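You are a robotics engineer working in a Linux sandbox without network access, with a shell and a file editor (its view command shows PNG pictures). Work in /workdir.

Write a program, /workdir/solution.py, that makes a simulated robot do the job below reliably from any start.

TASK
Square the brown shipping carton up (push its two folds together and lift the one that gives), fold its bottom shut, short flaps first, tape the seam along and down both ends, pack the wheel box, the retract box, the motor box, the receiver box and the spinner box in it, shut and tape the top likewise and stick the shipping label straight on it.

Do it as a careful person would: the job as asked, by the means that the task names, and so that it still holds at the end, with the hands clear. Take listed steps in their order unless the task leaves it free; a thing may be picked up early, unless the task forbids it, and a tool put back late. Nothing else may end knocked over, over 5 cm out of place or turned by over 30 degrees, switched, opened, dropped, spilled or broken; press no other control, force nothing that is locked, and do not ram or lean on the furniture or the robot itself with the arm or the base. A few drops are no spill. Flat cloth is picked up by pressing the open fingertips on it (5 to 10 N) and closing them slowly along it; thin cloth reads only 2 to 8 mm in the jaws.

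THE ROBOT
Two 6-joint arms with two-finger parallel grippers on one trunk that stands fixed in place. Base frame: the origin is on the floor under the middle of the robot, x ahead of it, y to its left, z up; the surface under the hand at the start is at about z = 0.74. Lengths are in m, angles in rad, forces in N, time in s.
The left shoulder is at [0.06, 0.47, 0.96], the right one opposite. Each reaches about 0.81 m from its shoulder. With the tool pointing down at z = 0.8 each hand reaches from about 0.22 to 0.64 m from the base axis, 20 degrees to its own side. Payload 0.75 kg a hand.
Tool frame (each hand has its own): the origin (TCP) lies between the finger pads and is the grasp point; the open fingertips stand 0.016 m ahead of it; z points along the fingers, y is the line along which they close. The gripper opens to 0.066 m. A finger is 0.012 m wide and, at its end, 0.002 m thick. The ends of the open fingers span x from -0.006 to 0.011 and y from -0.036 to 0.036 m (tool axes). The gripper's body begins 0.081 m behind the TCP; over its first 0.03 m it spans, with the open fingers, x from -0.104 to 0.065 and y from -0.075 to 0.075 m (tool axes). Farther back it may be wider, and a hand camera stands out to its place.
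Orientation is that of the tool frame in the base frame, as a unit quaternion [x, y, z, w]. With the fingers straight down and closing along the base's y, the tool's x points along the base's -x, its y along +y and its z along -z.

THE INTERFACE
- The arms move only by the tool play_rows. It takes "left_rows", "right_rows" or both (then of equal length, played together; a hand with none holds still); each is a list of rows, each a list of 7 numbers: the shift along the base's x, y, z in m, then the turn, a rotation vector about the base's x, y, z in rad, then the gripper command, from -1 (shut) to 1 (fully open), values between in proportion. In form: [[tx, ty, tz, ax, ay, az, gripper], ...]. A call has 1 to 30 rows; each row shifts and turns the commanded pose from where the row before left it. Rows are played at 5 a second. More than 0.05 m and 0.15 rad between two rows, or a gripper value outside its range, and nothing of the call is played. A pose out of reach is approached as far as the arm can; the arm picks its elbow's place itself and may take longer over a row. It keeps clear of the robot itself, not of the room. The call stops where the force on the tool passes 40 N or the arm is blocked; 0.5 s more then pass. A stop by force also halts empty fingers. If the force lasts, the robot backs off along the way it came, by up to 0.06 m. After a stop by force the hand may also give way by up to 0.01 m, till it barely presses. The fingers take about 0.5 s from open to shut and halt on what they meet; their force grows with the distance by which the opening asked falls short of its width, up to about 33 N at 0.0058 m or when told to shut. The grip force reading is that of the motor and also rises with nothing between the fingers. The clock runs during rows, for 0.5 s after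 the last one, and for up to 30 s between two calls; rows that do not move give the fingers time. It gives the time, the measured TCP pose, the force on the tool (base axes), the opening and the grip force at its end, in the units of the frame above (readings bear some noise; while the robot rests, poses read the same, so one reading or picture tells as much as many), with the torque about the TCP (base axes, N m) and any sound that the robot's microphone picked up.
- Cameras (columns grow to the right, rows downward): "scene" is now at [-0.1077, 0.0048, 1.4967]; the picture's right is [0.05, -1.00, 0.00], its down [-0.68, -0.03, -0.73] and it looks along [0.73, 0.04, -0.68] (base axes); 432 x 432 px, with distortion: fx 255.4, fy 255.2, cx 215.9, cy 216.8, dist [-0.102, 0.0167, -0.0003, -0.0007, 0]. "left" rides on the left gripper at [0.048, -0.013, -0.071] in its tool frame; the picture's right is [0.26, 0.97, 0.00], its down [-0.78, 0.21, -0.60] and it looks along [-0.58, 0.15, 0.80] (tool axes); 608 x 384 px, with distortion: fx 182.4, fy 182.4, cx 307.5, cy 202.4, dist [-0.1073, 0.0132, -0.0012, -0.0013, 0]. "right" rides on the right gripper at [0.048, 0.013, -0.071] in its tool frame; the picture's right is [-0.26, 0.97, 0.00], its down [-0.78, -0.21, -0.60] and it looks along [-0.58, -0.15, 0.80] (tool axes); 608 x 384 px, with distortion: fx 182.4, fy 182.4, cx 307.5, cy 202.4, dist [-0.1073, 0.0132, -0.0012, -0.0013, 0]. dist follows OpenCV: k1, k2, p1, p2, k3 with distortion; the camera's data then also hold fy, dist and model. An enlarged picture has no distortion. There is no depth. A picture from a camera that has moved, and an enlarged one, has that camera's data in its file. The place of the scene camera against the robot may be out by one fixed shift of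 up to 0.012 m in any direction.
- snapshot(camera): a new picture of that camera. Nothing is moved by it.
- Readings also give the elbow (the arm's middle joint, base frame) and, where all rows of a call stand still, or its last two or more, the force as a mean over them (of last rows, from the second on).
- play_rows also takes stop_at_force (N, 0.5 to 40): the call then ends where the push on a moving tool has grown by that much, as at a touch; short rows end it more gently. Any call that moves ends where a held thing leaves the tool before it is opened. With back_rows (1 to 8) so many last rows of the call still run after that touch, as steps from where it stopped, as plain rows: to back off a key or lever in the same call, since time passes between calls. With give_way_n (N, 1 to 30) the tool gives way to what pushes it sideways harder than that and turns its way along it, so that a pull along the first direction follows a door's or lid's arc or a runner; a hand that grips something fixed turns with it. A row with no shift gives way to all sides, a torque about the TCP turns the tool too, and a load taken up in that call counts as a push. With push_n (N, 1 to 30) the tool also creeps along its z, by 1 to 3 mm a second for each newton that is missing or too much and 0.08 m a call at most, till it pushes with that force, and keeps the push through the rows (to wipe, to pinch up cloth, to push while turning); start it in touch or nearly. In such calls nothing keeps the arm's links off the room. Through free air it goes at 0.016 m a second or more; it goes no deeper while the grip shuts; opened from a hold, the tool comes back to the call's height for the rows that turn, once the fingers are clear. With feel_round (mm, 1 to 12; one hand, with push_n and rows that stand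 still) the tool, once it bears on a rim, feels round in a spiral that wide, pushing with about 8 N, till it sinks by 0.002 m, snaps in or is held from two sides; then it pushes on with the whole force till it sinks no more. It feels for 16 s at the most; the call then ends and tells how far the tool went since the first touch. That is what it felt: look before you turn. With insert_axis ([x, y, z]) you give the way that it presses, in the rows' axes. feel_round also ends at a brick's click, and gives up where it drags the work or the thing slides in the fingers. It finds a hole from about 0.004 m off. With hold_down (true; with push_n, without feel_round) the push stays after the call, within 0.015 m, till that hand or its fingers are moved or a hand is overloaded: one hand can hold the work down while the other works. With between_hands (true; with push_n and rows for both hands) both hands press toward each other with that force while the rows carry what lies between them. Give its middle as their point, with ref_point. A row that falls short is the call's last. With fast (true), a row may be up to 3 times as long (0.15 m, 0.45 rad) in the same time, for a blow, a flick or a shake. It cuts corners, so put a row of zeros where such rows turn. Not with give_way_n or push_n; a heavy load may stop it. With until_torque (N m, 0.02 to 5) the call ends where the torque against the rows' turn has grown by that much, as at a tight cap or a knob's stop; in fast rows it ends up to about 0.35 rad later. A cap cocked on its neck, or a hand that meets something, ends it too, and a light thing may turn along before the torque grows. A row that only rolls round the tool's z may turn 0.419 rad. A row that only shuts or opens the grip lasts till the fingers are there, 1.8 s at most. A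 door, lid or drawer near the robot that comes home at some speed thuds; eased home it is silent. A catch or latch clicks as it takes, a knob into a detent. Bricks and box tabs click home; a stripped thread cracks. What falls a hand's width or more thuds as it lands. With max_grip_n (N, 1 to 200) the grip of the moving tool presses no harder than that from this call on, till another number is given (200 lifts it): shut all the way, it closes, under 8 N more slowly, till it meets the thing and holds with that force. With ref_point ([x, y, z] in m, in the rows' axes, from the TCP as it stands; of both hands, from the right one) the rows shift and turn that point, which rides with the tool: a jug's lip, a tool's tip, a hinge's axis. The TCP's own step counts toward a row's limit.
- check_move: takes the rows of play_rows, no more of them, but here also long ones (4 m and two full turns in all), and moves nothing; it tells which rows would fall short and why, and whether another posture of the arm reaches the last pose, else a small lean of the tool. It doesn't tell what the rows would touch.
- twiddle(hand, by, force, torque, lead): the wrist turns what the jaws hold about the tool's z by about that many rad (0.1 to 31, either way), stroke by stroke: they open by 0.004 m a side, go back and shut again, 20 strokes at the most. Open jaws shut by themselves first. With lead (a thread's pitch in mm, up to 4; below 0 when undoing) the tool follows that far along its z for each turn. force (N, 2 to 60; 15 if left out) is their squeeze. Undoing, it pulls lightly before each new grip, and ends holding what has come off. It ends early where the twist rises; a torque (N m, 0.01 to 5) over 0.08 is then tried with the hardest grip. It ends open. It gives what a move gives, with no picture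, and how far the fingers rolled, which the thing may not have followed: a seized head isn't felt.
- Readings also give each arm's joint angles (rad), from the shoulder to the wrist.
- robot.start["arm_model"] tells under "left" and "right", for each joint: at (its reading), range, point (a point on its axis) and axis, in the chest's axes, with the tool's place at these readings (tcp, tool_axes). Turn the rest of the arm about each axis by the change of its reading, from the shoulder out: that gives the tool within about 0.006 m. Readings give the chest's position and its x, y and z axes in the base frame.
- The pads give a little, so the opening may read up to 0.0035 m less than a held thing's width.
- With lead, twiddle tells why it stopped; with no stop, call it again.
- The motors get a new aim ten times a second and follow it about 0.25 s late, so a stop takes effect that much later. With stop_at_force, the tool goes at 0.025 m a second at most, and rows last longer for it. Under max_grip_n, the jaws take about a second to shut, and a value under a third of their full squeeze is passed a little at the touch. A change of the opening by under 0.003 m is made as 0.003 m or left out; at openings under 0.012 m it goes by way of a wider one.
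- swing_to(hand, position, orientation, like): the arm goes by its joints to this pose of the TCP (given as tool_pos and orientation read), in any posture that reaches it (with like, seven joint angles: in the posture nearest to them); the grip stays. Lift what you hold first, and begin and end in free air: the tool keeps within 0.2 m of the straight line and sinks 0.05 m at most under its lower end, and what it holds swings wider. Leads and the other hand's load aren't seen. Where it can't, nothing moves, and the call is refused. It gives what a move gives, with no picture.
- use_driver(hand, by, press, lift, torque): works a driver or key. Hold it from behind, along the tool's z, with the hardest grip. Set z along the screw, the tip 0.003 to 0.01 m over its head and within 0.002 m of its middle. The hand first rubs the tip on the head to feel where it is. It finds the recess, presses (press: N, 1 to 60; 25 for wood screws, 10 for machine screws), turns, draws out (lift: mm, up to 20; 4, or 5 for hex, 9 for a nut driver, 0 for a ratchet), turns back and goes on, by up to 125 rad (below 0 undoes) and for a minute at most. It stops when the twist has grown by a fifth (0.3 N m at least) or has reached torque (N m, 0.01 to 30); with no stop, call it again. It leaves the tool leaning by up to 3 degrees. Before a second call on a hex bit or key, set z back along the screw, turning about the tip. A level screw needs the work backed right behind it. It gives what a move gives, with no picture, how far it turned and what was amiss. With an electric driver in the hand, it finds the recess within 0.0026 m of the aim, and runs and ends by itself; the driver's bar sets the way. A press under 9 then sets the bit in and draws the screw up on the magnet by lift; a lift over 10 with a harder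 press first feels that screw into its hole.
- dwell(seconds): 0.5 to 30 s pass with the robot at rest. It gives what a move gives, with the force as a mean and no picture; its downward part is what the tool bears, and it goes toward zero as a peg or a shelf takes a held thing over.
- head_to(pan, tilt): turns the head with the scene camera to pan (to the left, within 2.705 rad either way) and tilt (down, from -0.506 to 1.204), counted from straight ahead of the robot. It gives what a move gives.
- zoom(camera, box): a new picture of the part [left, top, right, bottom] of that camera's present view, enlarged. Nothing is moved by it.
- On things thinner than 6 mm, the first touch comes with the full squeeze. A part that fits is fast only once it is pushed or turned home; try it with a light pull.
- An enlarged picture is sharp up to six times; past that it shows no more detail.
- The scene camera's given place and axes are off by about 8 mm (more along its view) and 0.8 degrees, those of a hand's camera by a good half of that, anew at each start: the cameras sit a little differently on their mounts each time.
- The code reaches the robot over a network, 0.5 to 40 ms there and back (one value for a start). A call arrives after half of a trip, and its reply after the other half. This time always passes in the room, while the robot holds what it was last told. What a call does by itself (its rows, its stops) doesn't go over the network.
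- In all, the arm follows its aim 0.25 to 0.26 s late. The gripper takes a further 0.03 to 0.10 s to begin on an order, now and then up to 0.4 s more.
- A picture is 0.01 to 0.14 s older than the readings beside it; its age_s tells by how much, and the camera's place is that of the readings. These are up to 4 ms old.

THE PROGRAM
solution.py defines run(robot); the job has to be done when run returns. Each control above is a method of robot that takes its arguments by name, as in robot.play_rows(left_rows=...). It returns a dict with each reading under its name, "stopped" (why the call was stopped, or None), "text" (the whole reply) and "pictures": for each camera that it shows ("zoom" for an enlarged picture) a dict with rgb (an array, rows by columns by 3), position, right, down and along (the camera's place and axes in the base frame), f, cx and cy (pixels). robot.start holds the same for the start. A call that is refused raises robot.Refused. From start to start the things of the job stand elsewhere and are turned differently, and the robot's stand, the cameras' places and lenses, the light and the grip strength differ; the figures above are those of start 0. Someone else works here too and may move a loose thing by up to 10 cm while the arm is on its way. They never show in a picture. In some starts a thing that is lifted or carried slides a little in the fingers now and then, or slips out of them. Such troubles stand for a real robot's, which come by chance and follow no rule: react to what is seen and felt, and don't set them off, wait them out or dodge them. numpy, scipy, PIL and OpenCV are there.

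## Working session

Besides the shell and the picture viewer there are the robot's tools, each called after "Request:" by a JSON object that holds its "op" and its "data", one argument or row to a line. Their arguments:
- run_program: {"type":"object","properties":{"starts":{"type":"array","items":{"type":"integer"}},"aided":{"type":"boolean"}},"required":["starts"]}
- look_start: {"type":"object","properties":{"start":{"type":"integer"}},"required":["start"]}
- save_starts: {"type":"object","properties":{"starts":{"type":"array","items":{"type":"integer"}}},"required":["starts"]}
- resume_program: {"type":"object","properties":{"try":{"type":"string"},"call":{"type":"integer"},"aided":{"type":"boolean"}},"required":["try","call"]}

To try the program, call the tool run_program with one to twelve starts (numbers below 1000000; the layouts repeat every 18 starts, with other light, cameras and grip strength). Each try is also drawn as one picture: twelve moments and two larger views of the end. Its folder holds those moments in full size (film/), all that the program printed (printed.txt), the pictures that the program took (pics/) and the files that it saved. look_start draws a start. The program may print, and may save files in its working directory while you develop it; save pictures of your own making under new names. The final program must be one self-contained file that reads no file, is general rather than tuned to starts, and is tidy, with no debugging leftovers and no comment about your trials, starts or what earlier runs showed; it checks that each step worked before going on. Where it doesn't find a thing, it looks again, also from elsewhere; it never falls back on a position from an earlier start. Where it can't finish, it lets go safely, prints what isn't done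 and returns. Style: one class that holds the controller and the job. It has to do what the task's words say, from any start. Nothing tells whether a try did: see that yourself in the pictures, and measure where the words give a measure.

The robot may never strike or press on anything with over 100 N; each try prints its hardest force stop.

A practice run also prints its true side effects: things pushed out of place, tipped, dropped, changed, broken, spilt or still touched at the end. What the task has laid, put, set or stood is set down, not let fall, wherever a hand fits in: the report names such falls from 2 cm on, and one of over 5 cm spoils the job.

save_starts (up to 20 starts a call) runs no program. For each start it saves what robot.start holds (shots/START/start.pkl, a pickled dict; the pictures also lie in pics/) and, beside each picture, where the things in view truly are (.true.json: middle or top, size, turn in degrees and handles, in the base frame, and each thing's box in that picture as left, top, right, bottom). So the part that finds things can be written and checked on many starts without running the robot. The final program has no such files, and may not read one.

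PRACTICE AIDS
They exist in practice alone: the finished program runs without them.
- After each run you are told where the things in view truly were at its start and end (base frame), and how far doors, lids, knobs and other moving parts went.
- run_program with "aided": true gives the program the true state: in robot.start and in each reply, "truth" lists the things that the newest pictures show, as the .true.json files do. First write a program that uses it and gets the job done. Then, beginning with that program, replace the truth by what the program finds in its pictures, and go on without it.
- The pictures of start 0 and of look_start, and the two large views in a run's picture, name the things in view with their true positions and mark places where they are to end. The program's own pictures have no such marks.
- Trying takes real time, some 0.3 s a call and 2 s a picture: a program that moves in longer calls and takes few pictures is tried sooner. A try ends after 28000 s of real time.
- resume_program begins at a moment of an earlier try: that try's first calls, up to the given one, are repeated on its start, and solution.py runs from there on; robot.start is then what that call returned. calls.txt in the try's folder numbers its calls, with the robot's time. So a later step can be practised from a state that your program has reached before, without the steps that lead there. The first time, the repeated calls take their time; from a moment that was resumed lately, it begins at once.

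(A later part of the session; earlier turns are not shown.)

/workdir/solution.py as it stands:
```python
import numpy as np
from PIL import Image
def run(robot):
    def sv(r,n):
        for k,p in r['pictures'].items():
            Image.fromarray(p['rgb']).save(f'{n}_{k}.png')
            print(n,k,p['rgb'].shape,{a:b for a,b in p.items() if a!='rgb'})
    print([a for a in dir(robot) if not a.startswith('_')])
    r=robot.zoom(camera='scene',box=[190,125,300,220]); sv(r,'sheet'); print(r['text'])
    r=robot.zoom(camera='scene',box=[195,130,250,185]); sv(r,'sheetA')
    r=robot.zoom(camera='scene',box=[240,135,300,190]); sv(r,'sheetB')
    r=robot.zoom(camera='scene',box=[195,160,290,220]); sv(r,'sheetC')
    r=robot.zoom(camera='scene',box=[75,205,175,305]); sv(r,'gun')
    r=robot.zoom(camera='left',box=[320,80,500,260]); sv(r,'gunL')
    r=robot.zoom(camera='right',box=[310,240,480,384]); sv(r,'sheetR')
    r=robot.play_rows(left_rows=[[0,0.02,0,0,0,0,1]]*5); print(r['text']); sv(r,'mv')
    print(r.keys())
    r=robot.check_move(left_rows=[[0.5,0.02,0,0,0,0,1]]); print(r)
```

```bash
cd /workdir; ls -R runs | head -60; head -c 5000 runs/002_start0/printed.txt; cat runs/002_start0/calls.txt
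```

```text
runs:
002_start0

runs/002_start0:
calls.txt
film
film.png
gunL_zoom.png
gun_zoom.png
pics
printed.txt
sheetA_zoom.png
sheetB_zoom.png
sheetC_zoom.png
sheetR_zoom.png
sheet_zoom.png
solution.py

runs/002_start0/film:
00_0s.png
01_0s.png
02_0s.png
03_0s.png
04_0s.png
05_0s.png
06_2s.png
07_2s.png
08_2s.png
09_2s.png
10_2s.png
11_2s.png

runs/002_start0/pics:
000_left.json
000_left.png
000_right.json
000_right.png
000_scene.json
000_scene.png
001_zoom.json
001_zoom.png
002_zoom.json
002_zoom.png
003_zoom.json
003_zoom.png
004_zoom.json
004_zoom.png
005_zoom.json
005_zoom.png
006_zoom.json
006_zoom.png
007_zoom.json
007_zoom.png
['Refused', 'start']
sheet zoom (432, 432, 3) {'position': array([-0.1077,  0.0048,  1.4967]), 'right': array([ 0.0484, -0.9988,  0.    ]), 'down': array([-0.6804, -0.033 , -0.7321]), 'along': array([ 0.7313,  0.0355, -0.6812]), 'f': 981.3, 'cx': 100.6, 'cy': 390.5, 'age_s': 0.03}
3.84 times; it has an f, cx and cy of its own
sheetA zoom (432, 432, 3) {'position': array([-0.1077,  0.0048,  1.4967]), 'right': array([ 0.0484, -0.9988,  0.    ]), 'down': array([-0.6804, -0.033 , -0.7321]), 'along': array([ 0.7313,  0.0355, -0.6812]), 'f': 1965.8, 'cx': 164.2, 'cy': 677.3, 'age_s': 0.04}
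sheetB zoom (432, 432, 3) {'position': array([-0.1077,  0.0048,  1.4967]), 'right': array([ 0.0484, -0.9988,  0.    ]), 'down': array([-0.6804, -0.033 , -0.7321]), 'along': array([ 0.7313,  0.0355, -0.6811]), 'f': 1782.3, 'cx': -168.6, 'cy': 601.4, 'age_s': 0.026}
sheetC zoom (432, 432, 3) {'position': array([-0.1077,  0.0048,  1.4967]), 'right': array([ 0.0484, -0.9988,  0.    ]), 'down': array([-0.6804, -0.033 , -0.7321]), 'along': array([ 0.7313,  0.0354, -0.6812]), 'f': 1147.8, 'cx': 94.2, 'cy': 338.0, 'age_s': 0.036}
gun zoom (432, 432, 3) {'position': array([-0.1077,  0.0048,  1.4967]), 'right': array([ 0.0484, -0.9988,  0.    ]), 'down': array([-0.6804, -0.033 , -0.7321]), 'along': array([ 0.7313,  0.0355, -0.6812]), 'f': 1039.9, 'cx': 598.9, 'cy': 52.6, 'age_s': 0.046}
gunL zoom (384, 608, 3) {'position': array([0.3433, 0.131 , 1.0478]), 'right': array([-0.2529,  0.9674,  0.0116]), 'down': array([0.7823, 0.1973, 0.5908]), 'along': array([ 0.5692,  0.1585, -0.8067]), 'f': 323.5, 'cx': 84.1, 'cy': 263.4, 'age_s': 0.034}
sheetR zoom (384, 608, 3) {'position': array([ 0.3457, -0.2069,  1.0854]), 'right': array([ 0.2525,  0.9675, -0.0142]), 'down': array([ 0.7841, -0.1961,  0.5888]), 'along': array([ 0.5669, -0.1598, -0.8081]), 'f': 362.8, 'cx': 83.3, 'cy': -75.3, 'age_s': 0.018}
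clock: 2.4
left_tool_pos: [0.3921, 0.2415, 0.9732]
left_orientation: [0.001, 1.0, 0.006, -0.01]
left_contact_force: [7.3, -5.1, 0.0]
left_wrist_torque: [0.09, 0.16, -0.01]
left_finger_gap: 0.066
left_grip_force: 0.0
left_joint angles: [0.602, 0.194, 0.0, 1.614, 0.0, 1.358, 0.6]
left_elbow: [0.1559, 0.404, 1.2429]
right_tool_pos: [0.392, -0.2199, 1.0141]
right_orientation: [-0.002, 1.0, -0.005, -0.006]
right_contact_force: [-0.7, 0.2, -0.2]
right_wrist_torque: [0.04, 0.05, 0.05]
right_finger_gap: 0.066
right_grip_force: 0.1
right_joint angles: [0.646, 0.209, 0.0, 1.454, 0.0, 1.497, 0.642]
right_elbow: [0.1561, -0.3968, 1.2409]
left joints allow a turn about the tool's z of: [3.665, -2.443]
chest position: [0.0, 0.0, 0.9599]
chest axes: [[1.0, 0.0, 0.0], [0.0, 1.0, 0.0], [0.0, 0.0, 1.0]]
head pan, tilt: [0.049, 0.749]
dict_keys(['stopped', 'text', 'clock', 'left_tool_pos', 'left_orientation', 'left_contact_force', 'left_wrist_torque', 'left_finger_gap', 'left_grip_force', 'left_joint angles', 'left_elbow', 'right_tool_pos', 'right_orientation', 'right_contact_force', 'right_wrist_torque', 'right_finger_gap', 'right_grip_force', 'right_joint angles', 'right_elbow', "left joints allow a turn about the tool's z of", 'chest position', 'chest axes', 'head pan, tilt', 'truth', 'pictures'])
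{'stopped': None, 'text': 'left hand would fall short: row 1 (row 1: the arm is stretched; short by 0.313 m and 0.0 rad; no clear posture reaches the last pose from here)', 'left hand would fall short': 'row 1 (row 1: the arm is stretched; short by 0.313 m and 0.0 rad; no clear posture reaches the last pose from here)', 'truth': [{'name': 'wheel box', 'centre': [0.574, -0.255, 0.755], 'size': [0.085, 0.054, 0.03], 'yaw': 174.0, 'tilt': 0, 'foot_top_z': [0.74, 0.77]}, {'name': 'brown shipping carton inside', 'top': [0.382, 0.096, 0.828], 'size': [0.228, 0.158], 'yaw': -59.0}, {'name': 'retract box', 'centre': [0.674, -0.387, 0.756], 'size': [0.08, 0.048, 0.032], 'yaw': 120.0, 'tilt': 0, 'foot_top_z': [0.74, 0.772]}, {'name': 'motor box', 'centre': [0.35, -0.248, 0.76], 'size': [0.075, 0.054, 0.04], 'yaw': -6.0, 'tilt': 0, 'foot_top_z': [0.74, 0.78]}, {'name': 'receiver box', 'centre': [0.406, -0.356, 0.752], 'size': [0.066, 0.044, 0.024], 'yaw': 38.0, 'tilt': 0, 'foot_top_z': [0.74, 0.764]}, {'name': 'spinner box', 'centre': [0.512, -0.379, 0.761], 'size': [0.056, 0.054, 0.042], 'yaw': -54.0, 'tilt': 0, 'foot_top_z': [0.74, 0.782]}, {'name': 'shipping label', 'centre': [0.515, 0.472, 0.815], 'size': [0.076, 0.114, 0.0], 'yaw': -88.0, 'tilt': 0, 'foot_top_z': [0.814, 0.816]}, {'name': 'red tape gun', 'centre': [0.454, 0.33, 0.769], 'size': [0.307, 0.125, 0.058], 'yaw': 0.0, 'tilt': 0, 'foot_top_z': [0.74, 0.798], 'handles': [[0.36, 0.313, 0.769]]}, {'name': 'brown shipping carton left wall', 'centre': [0.402, 0.149, 0.749], 'moves': 'turns', 'axis': [-0.86, -0.51, 0.0], 'pivot': [0.446, 0.076, 0.75], 'now': 2.0, 'shut_open': [90.0, 0.0]}, {'name': 'brown shipping carton left top flap', 'centre': [0.479, 0.195, 0.749], 'handles': [[0.509, 0.212, 0.749]], 'moves': 'turns', 'a1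 0.0 s zoom
2 0.1 s zoom
3 0.3 s zoom
4 0.4 s zoom
5 0.5 s zoom
6 0.6 s zoom
7 0.7 s zoom
8 2.4 s play_rows
9 2.4 s check_move
```

View /workdir/runs/002_start0/sheet_zoom.png

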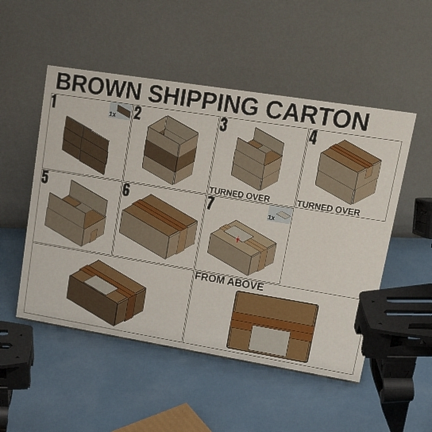

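View /workdir/runs/002_start0/gun_zoom.png

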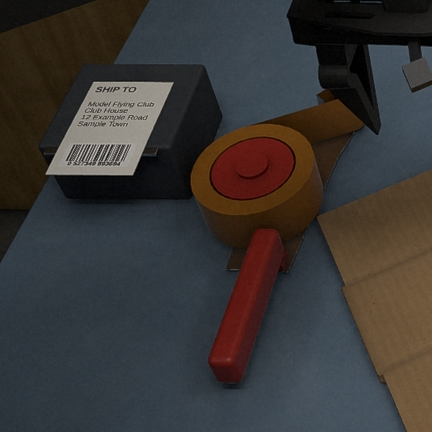

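View /workdir/runs/002_start0/film.png

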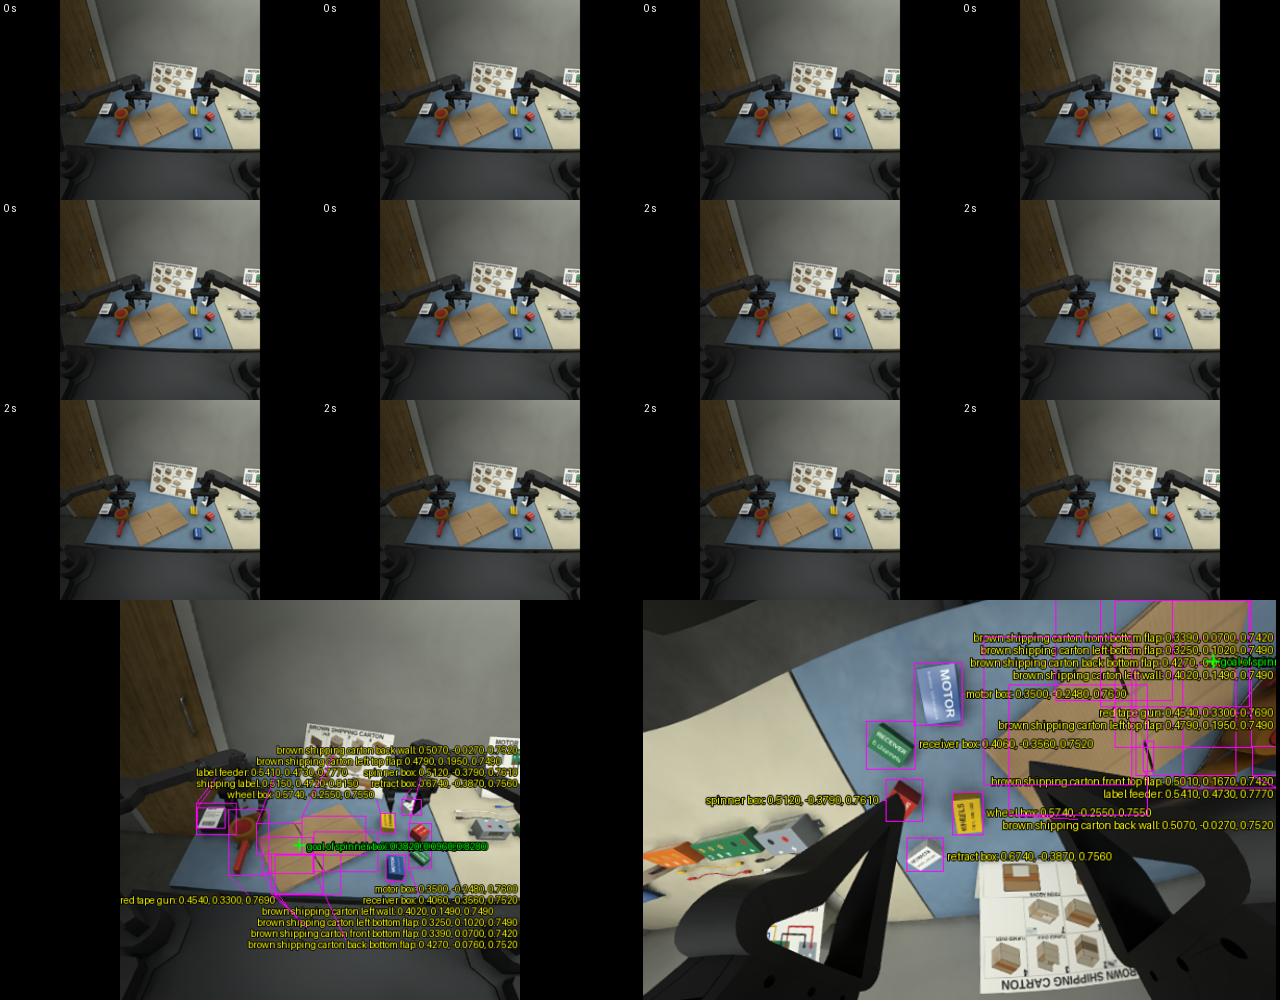

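```bash
cd /workdir; python3 -c "
from PIL import Image
ims=[Image.open(f'runs/002_start0/{n}_zoom.png').resize((700,700),Image.LANCZOS) for n in ['sheetA','sheetB','sheetC']]
W=Image.new('RGB',(1400,1400))
for i,m in enumerate(ims): W.paste(m,((i%2)*700,(i//2)*700))
W.paste(Image.open('runs/002_start0/gunL_zoom.png'),(700,700))
W.save('view/a.png')"
```

```text
(no output)
```

View /workdir/view/a.png

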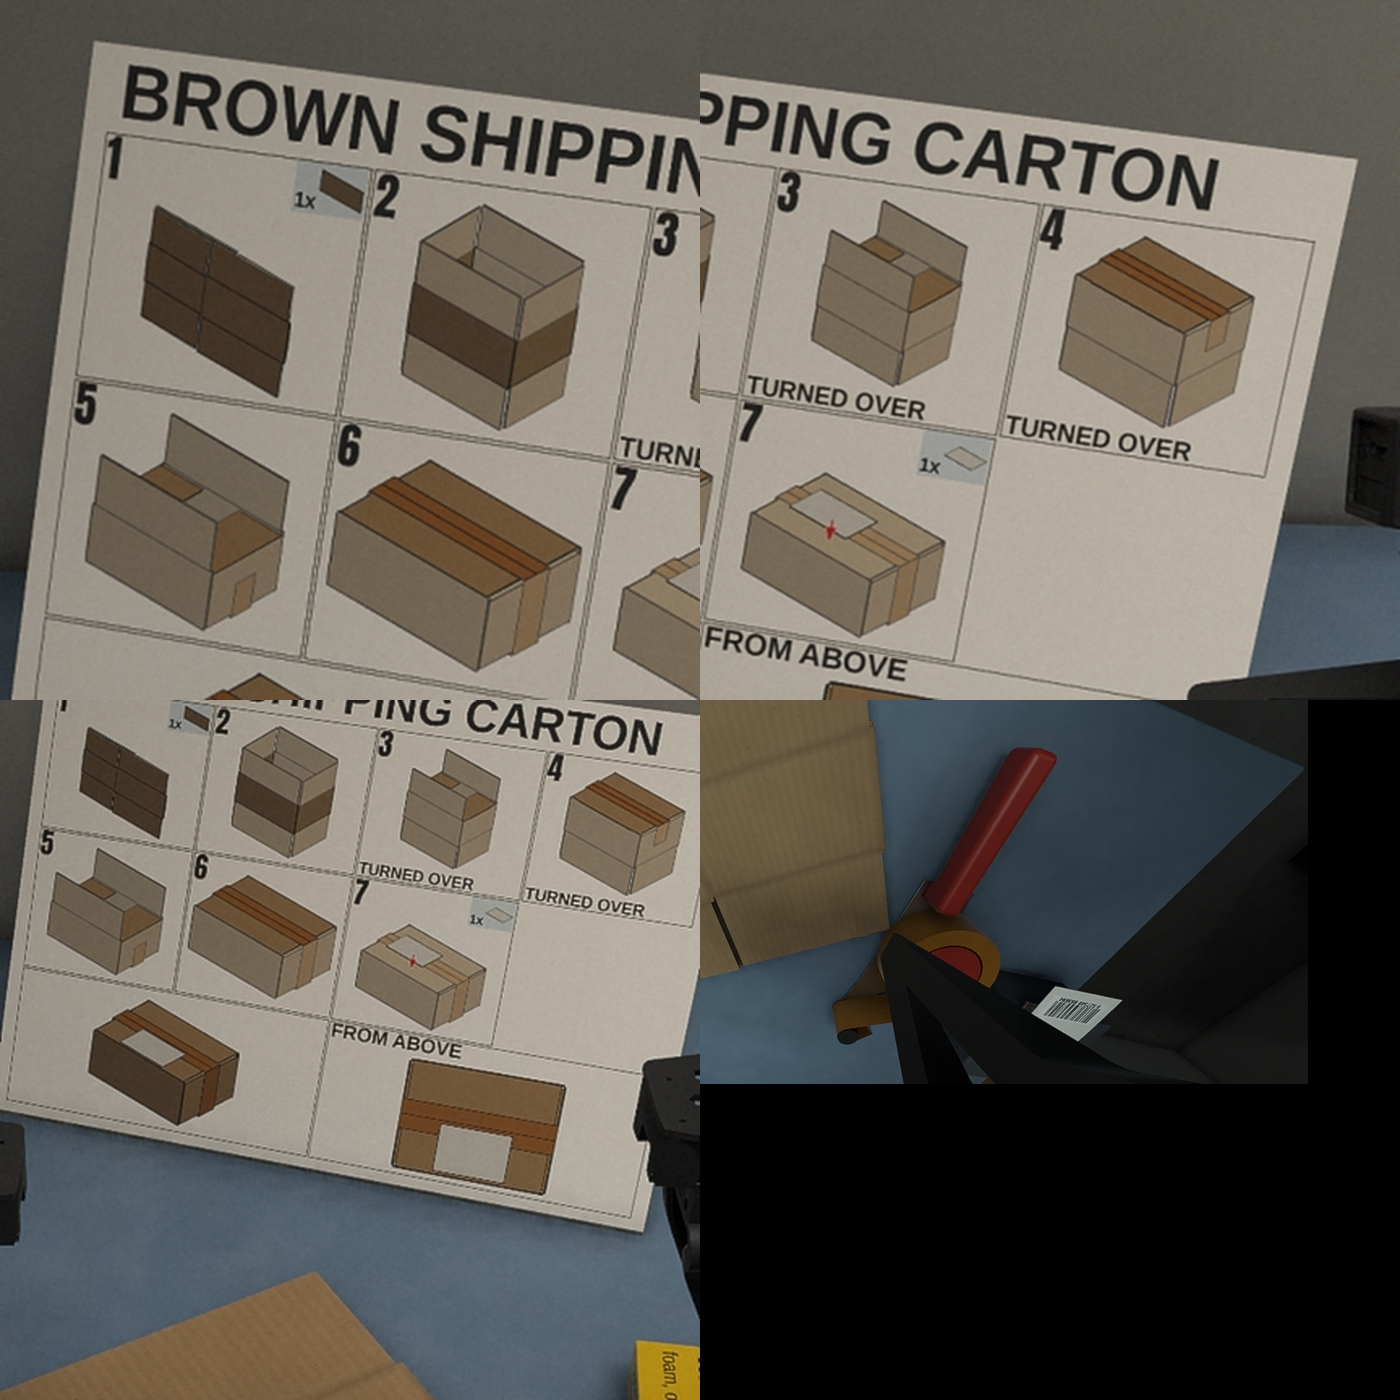

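```bash
mkdir -p /workdir/dev; cd /workdir/dev; cat > kin.py <<'EOF'
import numpy as np, pickle
from scipy.spatial.transform import Rotation as Rot
S=pickle.load(open('/workdir/shots/0/start.pkl','rb'))
for h in ('left','right'):
    m=S['arm_model'][h]
    at=np.array(m['at']); P=np.array(m['point']); A=np.array(m['axis'])
    # bring to zero configuration
    P=P.copy();A=A.copy(); tcp=np.array(m['tcp']); T=np.array(m['tool_axes'])
    for i in range(7):
        if i==2: continue
        R=Rot.from_rotvec(-A[i]/np.linalg.norm(A[i])*at[i]).as_matrix()
        for j in range(i+1,7):
            P[j]=P[i]+R@(P[j]-P[i]); A[j]=R@A[j]
        tcp=P[i]+R@(tcp-P[i]); T=(R@T.T).T
    np.set_printoptions(precision=4,suppress=True)
    print(h);print(P);print(A);print(tcp);print(T)
EOF
python3 kin.py
```

```text
left
[[ 0.06    0.47   -0.048 ]
 [ 0.06    0.47    0.    ]
 [ 0.06    0.47    0.    ]
 [ 0.1196  0.47    0.3   ]
 [ 0.1196  0.47    0.4999]
 [ 0.1196  0.47    0.5999]
 [ 0.1196  0.47    0.7046]]
[[ 0.      0.     -1.    ]
 [ 0.0001  1.      0.    ]
 [ 0.      0.      0.    ]
 [ 0.0001  1.     -0.    ]
 [-0.0001  0.     -1.    ]
 [ 0.0001  1.     -0.    ]
 [ 0.     -0.0001 -1.    ]]
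[0.1195 0.47   0.7997]
[[ 1.     -0.0008  0.0007]
 [ 0.0008  1.     -0.0001]
 [-0.0008  0.0001  1.    ]]
right
[[ 0.06   -0.47   -0.048 ]
 [ 0.06   -0.47    0.    ]
 [ 0.06   -0.47    0.    ]
 [ 0.1196 -0.47    0.3   ]
 [ 0.1196 -0.47    0.4999]
 [ 0.1195 -0.4699  0.5999]
 [ 0.1196 -0.4701  0.7048]]
[[ 0.      0.      1.    ]
 [-0.0001  1.      0.    ]
 [ 0.      0.      0.    ]
 [-0.0001  1.     -0.    ]
 [ 0.0001  0.0001  1.    ]
 [-0.0001  1.      0.    ]
 [ 0.0002 -0.      1.    ]]
[ 0.1196 -0.47    0.7997]
[[ 1.      0.0009  0.0006]
 [-0.0008  1.     -0.0001]
 [-0.0006 -0.      1.    ]]
```

```bash
cd /workdir/dev; cat > base.py <<'EOF'
import numpy as np, cv2, time, pickle, os
from PIL import Image
from scipy.spatial.transform import Rotation as Rot, Slerp
np.set_printoptions(precision=4, suppress=True, linewidth=200)
A=lambda *a: np.array(a if len(a)>1 else a[0],float)
def unit(v): v=np.asarray(v,float); return v/np.linalg.norm(v)
def rotv(v): return Rot.from_rotvec(v).as_matrix()
def Rx(d): return rotv([np.radians(d),0,0])
def Ry(d): return rotv([0,np.radians(d),0])
def Rz(d): return rotv([0,0,np.radians(d)])
def logR(R): return Rot.from_matrix(R).as_rotvec()
def frame(z,y):
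    z=unit(z); y=np.asarray(y,float); y=unit(y-z*(y@z)); return np.column_stack([np.cross(y,z),y,z])
DOWN=frame([0,0,-1],[0,1,0])
SH={'left':A(0.06,0.47,0.96),'right':A(0.06,-0.47,0.96)}
SG={'left':-1,'right':1}
LO=A(-3.054,-1.815,0.035,-3.054,-1.8326,-3.054); HI=A(3.054,1.2217,3.1067,3.054,2.199,3.054)
def fk(h,q):
    s=SG[h]; r=lambda ax,a: rotv(np.array(ax)*a)
    R=r([0,0,s],q[0])@r([0,1,0],q[1]); el=SH[h]+R@A(0.0596,0,0.3)
    R=R@r([0,1,0],q[2]); w=el+R@A(0,0,0.3)
    R=R@r([0,0,s],q[3])@r([0,1,0],q[4])@r([0,0,s],q[5])
    return w+R@A(0,0,0.2),R,el,w
def ik(h,p,R):
    """both wrist branches, elbow up"""
    s=SG[h]; w=p-R[:,2]*0.2-SH[h]; a=np.hypot(0.0596,0.3); d=np.linalg.norm(w); off=np.arctan2(0.0596,0.3)
    if d>a+0.3-1e-4 or d<0.05: return []
    q0=np.arctan2(w[1],w[0]); el=np.arctan2(np.hypot(w[0],w[1]),w[2])
    q1=el-np.arccos((a*a+d*d-0.09)/(2*a*d))-off
    q2=np.pi-np.arccos((a*a+0.09-d*d)/(2*a*0.3))+off
    M=(rotv([0,0,q0])@rotv([0,q1+q2,0])).T@R
    b=np.arccos(np.clip(M[2,2],-1,1)); out=[]
    for g in (1,-1):
        out.append(A(s*q0,q1,q2,s*np.arctan2(g*M[1,2],g*M[0,2]),g*b,s*np.arctan2(g*M[2,1],-g*M[2,0])))
    return out
def margin(q): return float(np.min(np.minimum(q-LO,HI-q)))
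class Base:
    def __init__(s,robot):
        s.robot=robot; s.r=robot.start; s.cmd={}; s.grip={}; s.n=0; s.ncall=0
        for h in SH:
            s.cmd[h]=s.pose(h); s.grip[h]=1.0
    def pose(s,h): return A(s.r[h+'_tool_pos']),Rot.from_quat(s.r[h+'_orientation']).as_matrix()
    def q(s,h): return np.delete(A(s.r[h+'_joint angles']),2)
    def call(s,name,**k):
        r=getattr(s.robot,name)(**k); s.ncall+=1
        if 'left_tool_pos' in r: s.r=r
        s.last=r
        return r
    def rows(s,h,path,g=None):
        p,R=s.cmd[h]; out=[]
        for e in path:
            gg=e[2] if len(e)>2 else (s.grip[h] if g is None else g)
            out.append([*map(float,e[0]-p),*map(float,logR(e[1]@R.T)),float(gg)]); p,R=e[0],e[1]
        return out
    def line(s,a,b,n):
        d=logR(b[1]@a[1].T)
        return [(a[0]+(b[0]-a[0])*t,rotv(d*t)@a[1]) for t in np.arange(1,n+1)/n]
    def play(s,paths,**k):
        n=max(len(p) for p in paths.values())
        paths={h:list(p)+[p[-1]]*(n-len(p)) for h,p in paths.items()}
        for i in range(0,n,30):
            r=s.call('play_rows',**{h+'_rows':s.rows(h,p[i:i+30]) for h,p in paths.items()},**k)
            for h,p in paths.items():
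                e=p[i:i+30][-1]; s.cmd[h]=(e[0],e[1])
                if len(e)>2: s.grip[h]=e[2]
            if r['stopped']:
                print('STOP',r['stopped'])
                for h in paths: s.cmd[h]=s.pose(h)
                break
        return r
    def move(s,v=0.03,w=0.12,opts={},**tg):
        n=1
        for h,t in tg.items():
            R=s.cmd[h][1] if t[1] is None else t[1]
            n=max(n,int(np.ceil(np.linalg.norm(A(t[0])-s.cmd[h][0])/v)),int(np.ceil(np.linalg.norm(logR(R@s.cmd[h][1].T))/w)))
        return s.play({h:s.line(s.cmd[h],(A(t[0]),s.cmd[h][1] if t[1] is None else t[1]),n) for h,t in tg.items()},**opts)
    def setgrip(s,n=1,opts={},**g):
        return s.play({h:[(*s.cmd[h],x)]*n for h,x in g.items()},**opts)
    def show(s,tag='',hands=SH):
        o=f'[{s.ncall}] {tag} t={s.r["clock"]}'
        for h in hands:
            p,R=s.pose(h)
            o+=f' | {h[0]} p{p} e{np.round((p-s.cmd[h][0])*1000,1)} r{np.round(np.degrees(logR(R@s.cmd[h][1].T)),1)} F{s.r[h+"_contact_force"]} gap{s.r[h+"_finger_gap"]}'
        print(o)
    def pic(s,cam,box=None,name=None):
        r=s.call('snapshot',camera=cam) if box is None else s.call('zoom',camera=cam,box=[int(b) for b in box])
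        p=list(r['pictures'].values())[0]
        if name:
            Image.fromarray(p['rgb']).save(name+'.png'); pickle.dump(dict(p,truth=r.get('truth'),r={k:v for k,v in s.r.items() if k not in('pictures','truth')}),open(name+'.pkl','wb'))
        return p
    def truth(s): return {t['name'].replace('brown shipping carton ',''):t for t in s.last.get('truth',[])}
def project(c,P):
    P=np.asarray(P,float)-c['position']; x=P@c['right']/(P@c['along']); y=P@c['down']/(P@c['along'])
    if 'dist' in c:
        k1,k2,p1,p2,k3=c['dist']; r=x*x+y*y; f=1+k1*r+k2*r*r+k3*r**3
        x,y=x*f+2*p1*x*y+p2*(r+2*x*x),y*f+p1*(r+2*y*y)+2*p2*x*y
    return np.stack([c['cx']+c['f']*x,c['cy']+c.get('fy',c['f'])*y],-1)
def rays(c,uv):
    uv=np.asarray(uv,float); x0=(uv[...,0]-c['cx'])/c['f']; y0=(uv[...,1]-c['cy'])/c.get('fy',c['f']); x,y=x0,y0
    if 'dist' in c:
        k1,k2,p1,p2,k3=c['dist']
        for _ in range(25):
            r=x*x+y*y; f=1+k1*r+k2*r*r+k3*r**3
            x,y=(x0-2*p1*x*y-p2*(r+2*x*x))/f,(y0-p1*(r+2*y*y)-2*p2*x*y)/f
    return x[...,None]*c['right']+y[...,None]*c['down']+c['along']
def onplane(c,uv,z):
    d=rays(c,uv); return c['position']+d*((z-c['position'][2])/d[...,2])[...,None]
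EOF
cat > /workdir/dev/mk.sh <<'EOF'
#!/bin/bash
cat "$@" > /workdir/solution.py
python3 -m py_compile /workdir/solution.py
EOF
chmod +x mk.sh
cat > mont.py <<'EOF'
import sys,glob
from PIL import Image, ImageDraw
import numpy as np
# usage: mont.py cols width files...
cols=int(sys.argv[1]); w=int(sys.argv[2]); fs=sys.argv[3:]
ims=[]
for f in fs:
    m=Image.open(f).convert('RGB'); a=np.asarray(m)/255.; m=Image.fromarray((a**0.7*255).astype('uint8'))
    m=m.resize((w,int(m.height*w/m.width)),Image.LANCZOS); ImageDraw.Draw(m).text((3,3),f.split('/')[-1][:-4],fill=(255,255,0)); ims.append(m)
rows=[ims[i:i+cols] for i in range(0,len(ims),cols)]
H=sum(max(m.height for m in r) for r in rows)
W=Image.new('RGB',(w*min(cols,len(ims)),H)); y=0
for r in rows:
    for i,m in enumerate(r): W.paste(m,(i*w,y))
    y+=max(m.height for m in r)
W.save('/workdir/view/a.png')
EOF
cat > e1.py <<'EOF'
def run(robot):
    t0=time.time()
    print(os.getcwd(), os.path.exists('/workdir/dev/base.py'))
    s=Base(robot)
    s.show('start')
    print(fk('left',s.q('left'))[0], ik('left',*s.pose('left')))
    for i in range(3):
        s.move(left=(s.cmd['left'][0]+A(0,0.0,0.0),None)); s.show('zero',['left'])
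    for i in range(3):
        s.move(left=(s.cmd['left'][0]+A(0,0.04,0.0),None)); s.show('y',['left'])
    for i in range(6):
        s.move(left=(s.cmd['left'][0]+A(0.002,0,0.0),None)); s.show('x2mm',['left'])
    print('time',time.time()-t0)
    s.move(left=(A(0.42,0.33,0.93),Ry(15)@DOWN)); s.show('over',['left'])
    s.pic('left',name='g0'); print('time',time.time()-t0)
    s.move(left=(A(0.47,0.20,0.90),Rx(35)@DOWN),right=(A(0.35,-0.15,1.0),frame([0,1,0],[0,0,1]))); s.show('side')
    s.pic('left',name='g1'); s.pic('scene',name='s1')
    print('time',time.time()-t0)
    p=s.pic('scene',box=[200,130,340,270],name='s1z')
    s.move(left=(A(0.56,0.33,0.89),Ry(25)@DOWN),right=(A(0.35,-0.15,1.0),frame([0,1,0],[-1,0,0]))); s.show('front')
    s.pic('left',name='g2'); s.pic('scene',box=[200,130,340,270],name='s2z')
    s.move(left=(A(0.30,0.2,1.1),DOWN)); s.show('away')
    s.pic('scene',box=[105,205,175,275],name='gunz')
    s.pic('scene',box=[125,205,165,245],name='gunz2')
    print('time',time.time()-t0)
EOF
./mk.sh base.py e1.py
```

```text
(no output)
```

Request:
{"op": "run_program", "data": {
  "starts": [0]
}}

```text
start 0: the program ran to its end; ended at 21 s after 24 calls; force stops 0; side effects: none; picture: runs/003_start0/film.png
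truly, at the start (base frame, m): wheel box middle [0.574, -0.255, 0.755], turned 174.0 degrees; brown shipping carton inside top [0.382, 0.096, 0.828], turned -59.0 degrees; retract box middle [0.674, -0.387, 0.756], turned 120.0 degrees; motor box middle [0.35, -0.248, 0.76], turned -6.0 degrees; receiver box middle [0.406, -0.356, 0.752], turned 38.0 degrees; spinner box middle [0.512, -0.379, 0.761], turned -54.0 degrees; shipping label middle [0.515, 0.472, 0.815], turned -88.0 degrees; brown shipping carton left wall middle [0.402, 0.149, 0.749], turned to 2.0 degrees (shut 90.0, open 0.0); brown shipping carton left bottom flap middle [0.325, 0.102, 0.749], turned to 0.0 degrees (shut 90.0, open 0.0); brown shipping carton left top flap middle [0.479, 0.195, 0.749], turned to 0.0 degrees (shut 90.0, open 0.0); brown shipping carton front bottom flap middle [0.339, 0.07, 0.742], turned to 0.0 degrees (shut 90.0, open 0.0); brown shipping carton front top flap middle [0.501, 0.167, 0.742], turned to 0.0 degrees (shut 90.0, open 0.0); red tape gun middle [0.454, 0.33, 0.769], turned 0.0 degrees; brown shipping carton back bottom flap middle [0.427, -0.076, 0.752], turned to 0.0 degrees (shut 90.0, open 0.0); brown shipping carton back wall middle [0.507, -0.027, 0.752], turned to 178.0 degrees (shut 90.0, open 0.0); brown shipping carton back top flap middle [0.588, 0.021, 0.752], turned to 0.0 degrees (shut 90.0, open 0.0)
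truly, at the end (base frame, m): brown shipping carton middle [0.42, 0.118, 0.742], turned -59.0 degrees; wheel box middle [0.574, -0.255, 0.755], turned 174.0 degrees; brown shipping carton inside top [0.382, 0.096, 0.828], turned -59.0 degrees; retract box middle [0.674, -0.387, 0.756], turned 120.0 degrees; motor box middle [0.35, -0.248, 0.76], turned -6.0 degrees; receiver box middle [0.406, -0.356, 0.752], turned 38.0 degrees; spinner box middle [0.512, -0.379, 0.761], turned -54.0 degrees; shipping label middle [0.515, 0.472, 0.815], turned -88.0 degrees; brown shipping carton back bottom flap middle [0.427, -0.076, 0.752], turned to 0.0 degrees (shut 90.0, open 0.0); brown shipping carton back wall middle [0.507, -0.027, 0.752], turned to 178.0 degrees (shut 90.0, open 0.0); brown shipping carton front bottom flap middle [0.339, 0.07, 0.742], turned to 0.0 degrees (shut 90.0, open 0.0); brown shipping carton left bottom flap middle [0.325, 0.102, 0.749], turned to 0.0 degrees (shut 90.0, open 0.0); brown shipping carton left wall middle [0.402, 0.149, 0.749], turned to 2.0 degrees (shut 90.0, open 0.0); brown shipping carton back top flap middle [0.588, 0.021, 0.752], turned to 0.0 degrees (shut 90.0, open 0.0); brown shipping carton left top flap middle [0.479, 0.195, 0.749], turned to 0.0 degrees (shut 90.0, open 0.0); red tape gun middle [0.454, 0.33, 0.769], turned 0.0 degrees
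truly, parts that move: brown shipping carton left wall turns from 90 (shut) to 0 (open) degrees: 2 at the start, 2 to 2 on the way, 2 at the end; brown shipping carton left bottom flap turns from 90 (shut) to 0 (open) degrees: 0 at the start, 0 to 0 on the way, 0 at the end; brown shipping carton left top flap turns from 90 (shut) to 0 (open) degrees: 0 at the start, 0 to 0 on the way, 0 at the end; brown shipping carton front bottom flap turns from 90 (shut) to 0 (open) degrees: 0 at the start, 0 to 0 on the way, 0 at the end; brown shipping carton front top flap turns from 90 (shut) to 0 (open) degrees: 0 at the start, 0 to 0 on the way, 0 at the end; brown shipping carton back bottom flap turns from 90 (shut) to 0 (open) degrees: 0 at the start, 0 to 0 on the way, 0 at the end; brown shipping carton back wall turns from 90 (shut) to 0 (open) degrees: 178 at the start, 178 to 178 on the way, 178 at the end; brown shipping carton back top flap turns from 90 (shut) to 0 (open) degrees: 0 at the start, 0 to 0 on the way, 0 at the end
/workdir/runs/003_start0 True
[0] start t=0.0 | l p[0.3909 0.1443 0.9769] e[0. 0. 0.] r[0. 0. 0.] F[0.4, -0.3, 0.0] gap0.066 | r p[ 0.3919 -0.2199  1.0142] e[0. 0. 0.] r[0. 0. 0.] F[0.4, 1.3, 0.6] gap0.066
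[0.3904 0.1445 0.976 ] [array([ 0.7775,  0.3913,  1.3056, -0.0001,  1.4589,  0.7736]), array([ 0.7775,  0.3913,  1.3056,  3.1415, -1.4589, -2.368 ])]
[1] zero t=0.8 | l p[0.3911 0.1442 0.9768] e[ 0.2 -0.1 -0.1] r[0. 0. 0.] F[3.7, -2.6, 2.1] gap0.066
[2] zero t=1.5 | l p[0.391  0.1442 0.9768] e[ 0.1 -0.1 -0.1] r[0. 0. 0.] F[3.6, -2.4, 1.9] gap0.066
[3] zero t=2.2 | l p[0.391  0.1442 0.9768] e[ 0.1 -0.1 -0.1] r[0. 0. 0.] F[2.9, -3.1, 1.1] gap0.066
[4] y t=3.2 | l p[0.3931 0.1839 0.9721] e[ 2.2 -0.4 -4.8] r[0.3 0.6 0.2] F[7.5, -6.6, 0.8] gap0.066
[5] y t=4.1 | l p[0.3915 0.2236 0.9724] e[ 0.6 -0.7 -4.5] r[0.2 0.6 0.1] F[7.7, -5.6, 0.5] gap0.066
[6] y t=5.1 | l p[0.3918 0.2641 0.9747] e[ 0.9 -0.2 -2.2] r[0.1 0.6 0.1] F[7.7, -4.7, 1.2] gap0.066
[7] x2mm t=5.8 | l p[0.3915 0.2643 0.9745] e[-1.4 -0.  -2.4] r[0.1 0.6 0. ] F[2.5, -1.2, -1.5] gap0.066
[8] x2mm t=6.5 | l p[0.393  0.2645 0.9757] e[-1.9  0.2 -1.2] r[-0.1  0.3  0. ] F[-2.2, 1.8, -3.0] gap0.066
[9] x2mm t=7.3 | l p[0.3949 0.2638 0.9777] e[-2.  -0.5  0.8] r[-0.2  0.   0. ] F[-4.7, 1.6, -2.3] gap0.066
[10] x2mm t=8.0 | l p[0.3968 0.2636 0.9797] e[-2.1 -0.7  2.8] r[-0.3 -0.2  0. ] F[-5.6, 4.3, -2.3] gap0.066
[11] x2mm t=8.8 | l p[0.3987 0.263  0.9798] e[-2.2 -1.3  2.9] r[-0.3 -0.2  0. ] F[-6.4, 2.9, -2.5] gap0.066
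[12] x2mm t=9.5 | l p[0.4007 0.2633 0.9805] e[-2.2 -1.   3.6] r[-0.3 -0.2  0. ] F[-6.2, 3.2, -1.9] gap0.066
time 8.191150903701782
[13] over t=10.7 | l p[0.4173 0.3313 0.9347] e[-2.7  1.3  4.7] r[-0.4 -0.2  0.3] F[-6.9, 1.2, -1.4] gap0.066
time 10.23322606086731
[15] side t=14.1 | l p[0.4688 0.199  0.9021] e[-1.2 -1.   2.1] r[-0.6  0.4 -0.5] F[-8.3, 9.0, -0.3] gap0.066 | r p[ 0.3512 -0.1503  1.0044] e[ 1.2 -0.3  4.4] r[-0.3  0.3 -0.8] F[0.9, 1.5, 3.6] gap0.066
time 14.261656761169434
[19] front t=17.9 | l p[0.5539 0.3274 0.8923] e[-6.1 -2.6  2.3] r[ 0.7 -0.5  0.2] F[-2.9, 0.6, 1.1] gap0.066 | r p[ 0.3479 -0.1495  1.0014] e[-2.1  0.5  1.4] r[0.3 1.3 0.9] F[-5.0, -1.3, 2.4] gap0.066
[22] away t=21.3 | l p[0.2971 0.1957 1.0956] e[-2.9 -4.3 -4.4] r[ 1.8 -0.  -0. ] F[1.9, -1.9, -2.6] gap0.066 | r p[ 0.3483 -0.1494  1.0018] e[-1.7  0.6  1.8] r[0.5 1.1 0.9] F[-4.7, -1.9, 2.3] gap0.066
time 22.210357904434204
```

```bash
cd /workdir/runs/003_start0; python3 ../../dev/mont.py 3 600 g0.png g1.png g2.png gunz.png gunz2.png s1z.png
```

```text
(no output)
```

View /workdir/view/a.png

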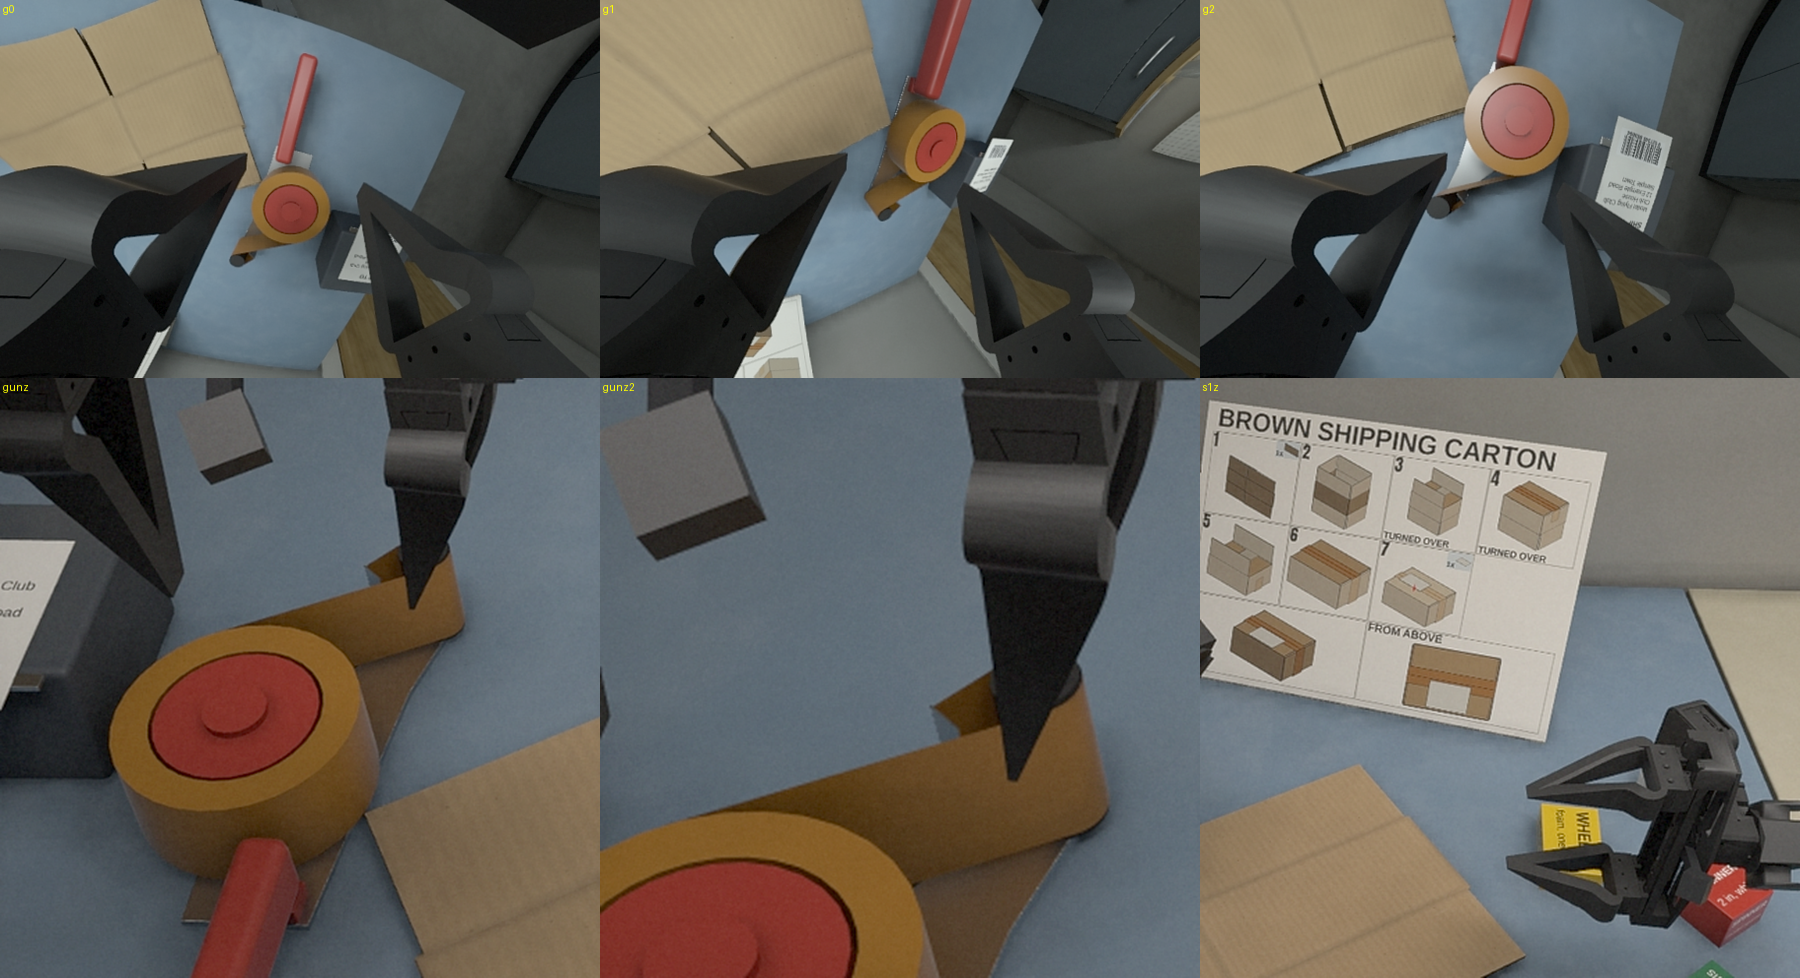

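```bash
cd /workdir/dev; cat >> base.py <<'EOF'
def look(s,cam,P,size,name=None):
    """zoom on world point P, size in m (width of the view)"""
    c=camera_now(s,cam); uv=project(c,P); d=np.linalg.norm(A(P)-c['position']); W,H=(432,432) if cam=='scene' else (608,384)
    w=min(W-2,max(W/6.5,size/d*c['f'])); h=w*H/W
    x=np.clip(uv[0]-w/2,0,W-w); y=np.clip(uv[1]-h/2,0,H-h)
    return s.pic(cam,[x,y,x+w,y+h],name)
MOUNT={'left':dict(position=A(0.048,-0.013,-0.071),right=A(0.26,0.966,0),down=A(-0.776,0.209,-0.596),along=A(-0.576,0.155,0.803)),
       'right':dict(position=A(0.048,0.013,-0.071),right=A(-0.26,0.966,0),down=A(-0.776,-0.209,-0.596),along=A(-0.576,-0.155,0.803))}
def camera_now(s,cam):
    if cam=='scene':
        pan,tilt=s.r['head pan, tilt']; R=rotv([0,0,pan])@rotv([0,tilt,0])
        if not hasattr(s,'scene') or s.scene[0]!=(pan,tilt): s.scene=((pan,tilt),s.pic('scene'))
        return s.scene[1]
    p,R=s.pose(cam); m=MOUNT[cam]
    return dict(position=p+R@m['position'],right=R@m['right'],down=R@m['down'],along=R@m['along'],f=182.4,cx=307.5,cy=202.4,dist=[-0.1073,0.0132,-0.0012,-0.0013,0])
EOF
cat > e2.py <<'EOF'
def run(robot):
    s=Base(robot)
    nose=A(0.585,0.29,0.77)
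    s.move(left=(A(0.50,0.33,0.95),Ry(10)@DOWN),right=(A(0.35,-0.35,1.1),None))
    s.move(left=(A(0.62,0.30,0.88),Ry(15)@DOWN)); s.show('top',['left'])
    look(s,'left',nose,0.16,'n0'); s.pic('left',name='n0w')
    s.move(left=(A(0.50,0.33,0.95),Ry(25)@DOWN)); s.show('top2',['left'])
    s.pic('left',name='n1w'); look(s,'left',A(0.45,0.33,0.77),0.5,'n1')
    s.move(left=(A(0.60,0.33,0.92),Ry(0)@DOWN))
    s.move(left=(A(0.60,0.36,0.86),Rz(-70)@Ry(10)@DOWN)); s.show('side',['left'])
    look(s,'left',nose,0.16,'n2')
    s.move(left=(A(0.44,0.40,0.92),Ry(-20)@DOWN)); s.move(left=(A(0.41,0.47,0.84),Ry(-35)@DOWN)); s.show('lab',['left'])
    look(s,'left',A(0.48,0.472,0.81),0.25,'l0')
    s.move(left=(A(0.30,0.40,1.1),DOWN))
    look(s,'scene',A(0.50,0.472,0.80),0.2,'l1')
    look(s,'scene',A(0.56,0.31,0.77),0.2,'n3')
    look(s,'scene',A(0.46,0.33,0.77),0.36,'n4')
EOF
./mk.sh base.py e2.py
```

```text
(no output)
```

Request:
{"op": "run_program", "data": {
  "starts": [5]
}}

```text
start 5: the program ran to its end; ended at 17 s after 18 calls; force stops 0; side effects: none; picture: runs/004_start5/film.png
truly, at the start (base frame, m): wheel box middle [0.549, -0.226, 0.755], turned 5.0 degrees; brown shipping carton inside top [0.39, 0.105, 0.828], turned -90.0 degrees; retract box middle [0.455, -0.412, 0.756], turned -5.0 degrees; motor box middle [0.296, -0.28, 0.76], turned 18.0 degrees; receiver box middle [0.636, -0.187, 0.752], turned 76.0 degrees; spinner box middle [0.356, -0.363, 0.761], turned -173.0 degrees; shipping label middle [0.52, 0.465, 0.815], turned -90.0 degrees; brown shipping carton left wall middle [0.435, 0.14, 0.749], turned to 2.0 degrees (shut 90.0, open 0.0); brown shipping carton left bottom flap middle [0.345, 0.14, 0.749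], turned to 0.0 degrees (shut 90.0, open 0.0); brown shipping carton front bottom flap middle [0.341, 0.105, 0.742], turned to 0.0 degrees (shut 90.0, open 0.0); brown shipping carton left top flap middle [0.525, 0.14, 0.749], turned to 0.0 degrees (shut 90.0, open 0.0); red tape gun middle [0.454, 0.33, 0.769], turned 0.0 degrees; brown shipping carton back bottom flap middle [0.341, -0.065, 0.752], turned to 0.0 degrees (shut 90.0, open 0.0); brown shipping carton back wall middle [0.435, -0.065, 0.752], turned to 178.0 degrees (shut 90.0, open 0.0); brown shipping carton back top flap middle [0.529, -0.065, 0.752], turned to 0.0 degrees (shut 90.0, open 0.0); label feeder middle [0.546, 0.465, 0.777], turned -90.0 degrees
truly, at the end (base frame, m): brown shipping carton middle [0.435, 0.105, 0.742], turned -90.0 degrees; wheel box middle [0.549, -0.226, 0.755], turned 5.0 degrees; brown shipping carton inside top [0.39, 0.105, 0.828], turned -90.0 degrees; retract box middle [0.455, -0.412, 0.756], turned -5.0 degrees; motor box middle [0.296, -0.28, 0.76], turned 18.0 degrees; receiver box middle [0.636, -0.187, 0.752], turned 76.0 degrees; spinner box middle [0.356, -0.363, 0.761], turned -173.0 degrees; shipping label middle [0.52, 0.465, 0.815], turned -90.0 degrees; red tape gun middle [0.454, 0.33, 0.769], turned 0.0 degrees; brown shipping carton right bottom flap middle [0.345, -0.1, 0.745], turned to -0.0 degrees (shut 90.0, open 0.0)
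truly, parts that move: brown shipping carton left wall turns from 90 (shut) to 0 (open) degrees: 2 at the start, 2 to 2 on the way, 2 at the end; brown shipping carton left bottom flap turns from 90 (shut) to 0 (open) degrees: 0 at the start, 0 to 0 on the way, 0 at the end; brown shipping carton front bottom flap turns from 90 (shut) to 0 (open) degrees: 0 at the start, 0 to 0 on the way, 0 at the end; brown shipping carton left top flap turns from 90 (shut) to 0 (open) degrees: 0 at the start, 0 to 0 on the way, 0 at the end; brown shipping carton back bottom flap turns from 90 (shut) to 0 (open) degrees: 0 at the start, 0 to 0 on the way, 0 at the end; brown shipping carton back wall turns from 90 (shut) to 0 (open) degrees: 178 at the start, 178 to 178 on the way, 178 at the end; brown shipping carton back top flap turns from 90 (shut) to 0 (open) degrees: 0 at the start, 0 to 0 on the way, 0 at the end; brown shipping carton front top flap turns from 90 (shut) to 0 (open) degrees: 0 at the start, 0 to 0 on the way, 0 at the end
[2] top t=3.5 | l p[0.582  0.3087 0.9034] e[-38.    8.7  23.4] r[-0.8 -2.1  0.1] F[-9.6, 2.5, -0.4] gap0.0661
[5] top2 t=5.4 | l p[0.4674 0.3364 0.9669] e[-32.6   6.4  16.9] r[-0.1 -1.5  0.1] F[10.9, -2.6, -0.1] gap0.0661
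[9] side t=9.6 | l p[0.5624 0.3663 0.8856] e[-37.6   6.3  25.6] r[-2.8  0.5  0.5] F[0.4, -0.7, 2.5] gap0.0661
[12] lab t=13.9 | l p[0.3741 0.4711 0.8735] e[-35.9   1.1  33.5] r[-0.1 -1.  -1.2] F[-0.5, 1.1, 2.4] gap0.0661
```

```bash
cd /workdir/runs/004_start5; python3 ../../dev/mont.py 3 600 n0.png n1.png n2.png l0.png l1.png n3.png
```

```text
(no output)
```

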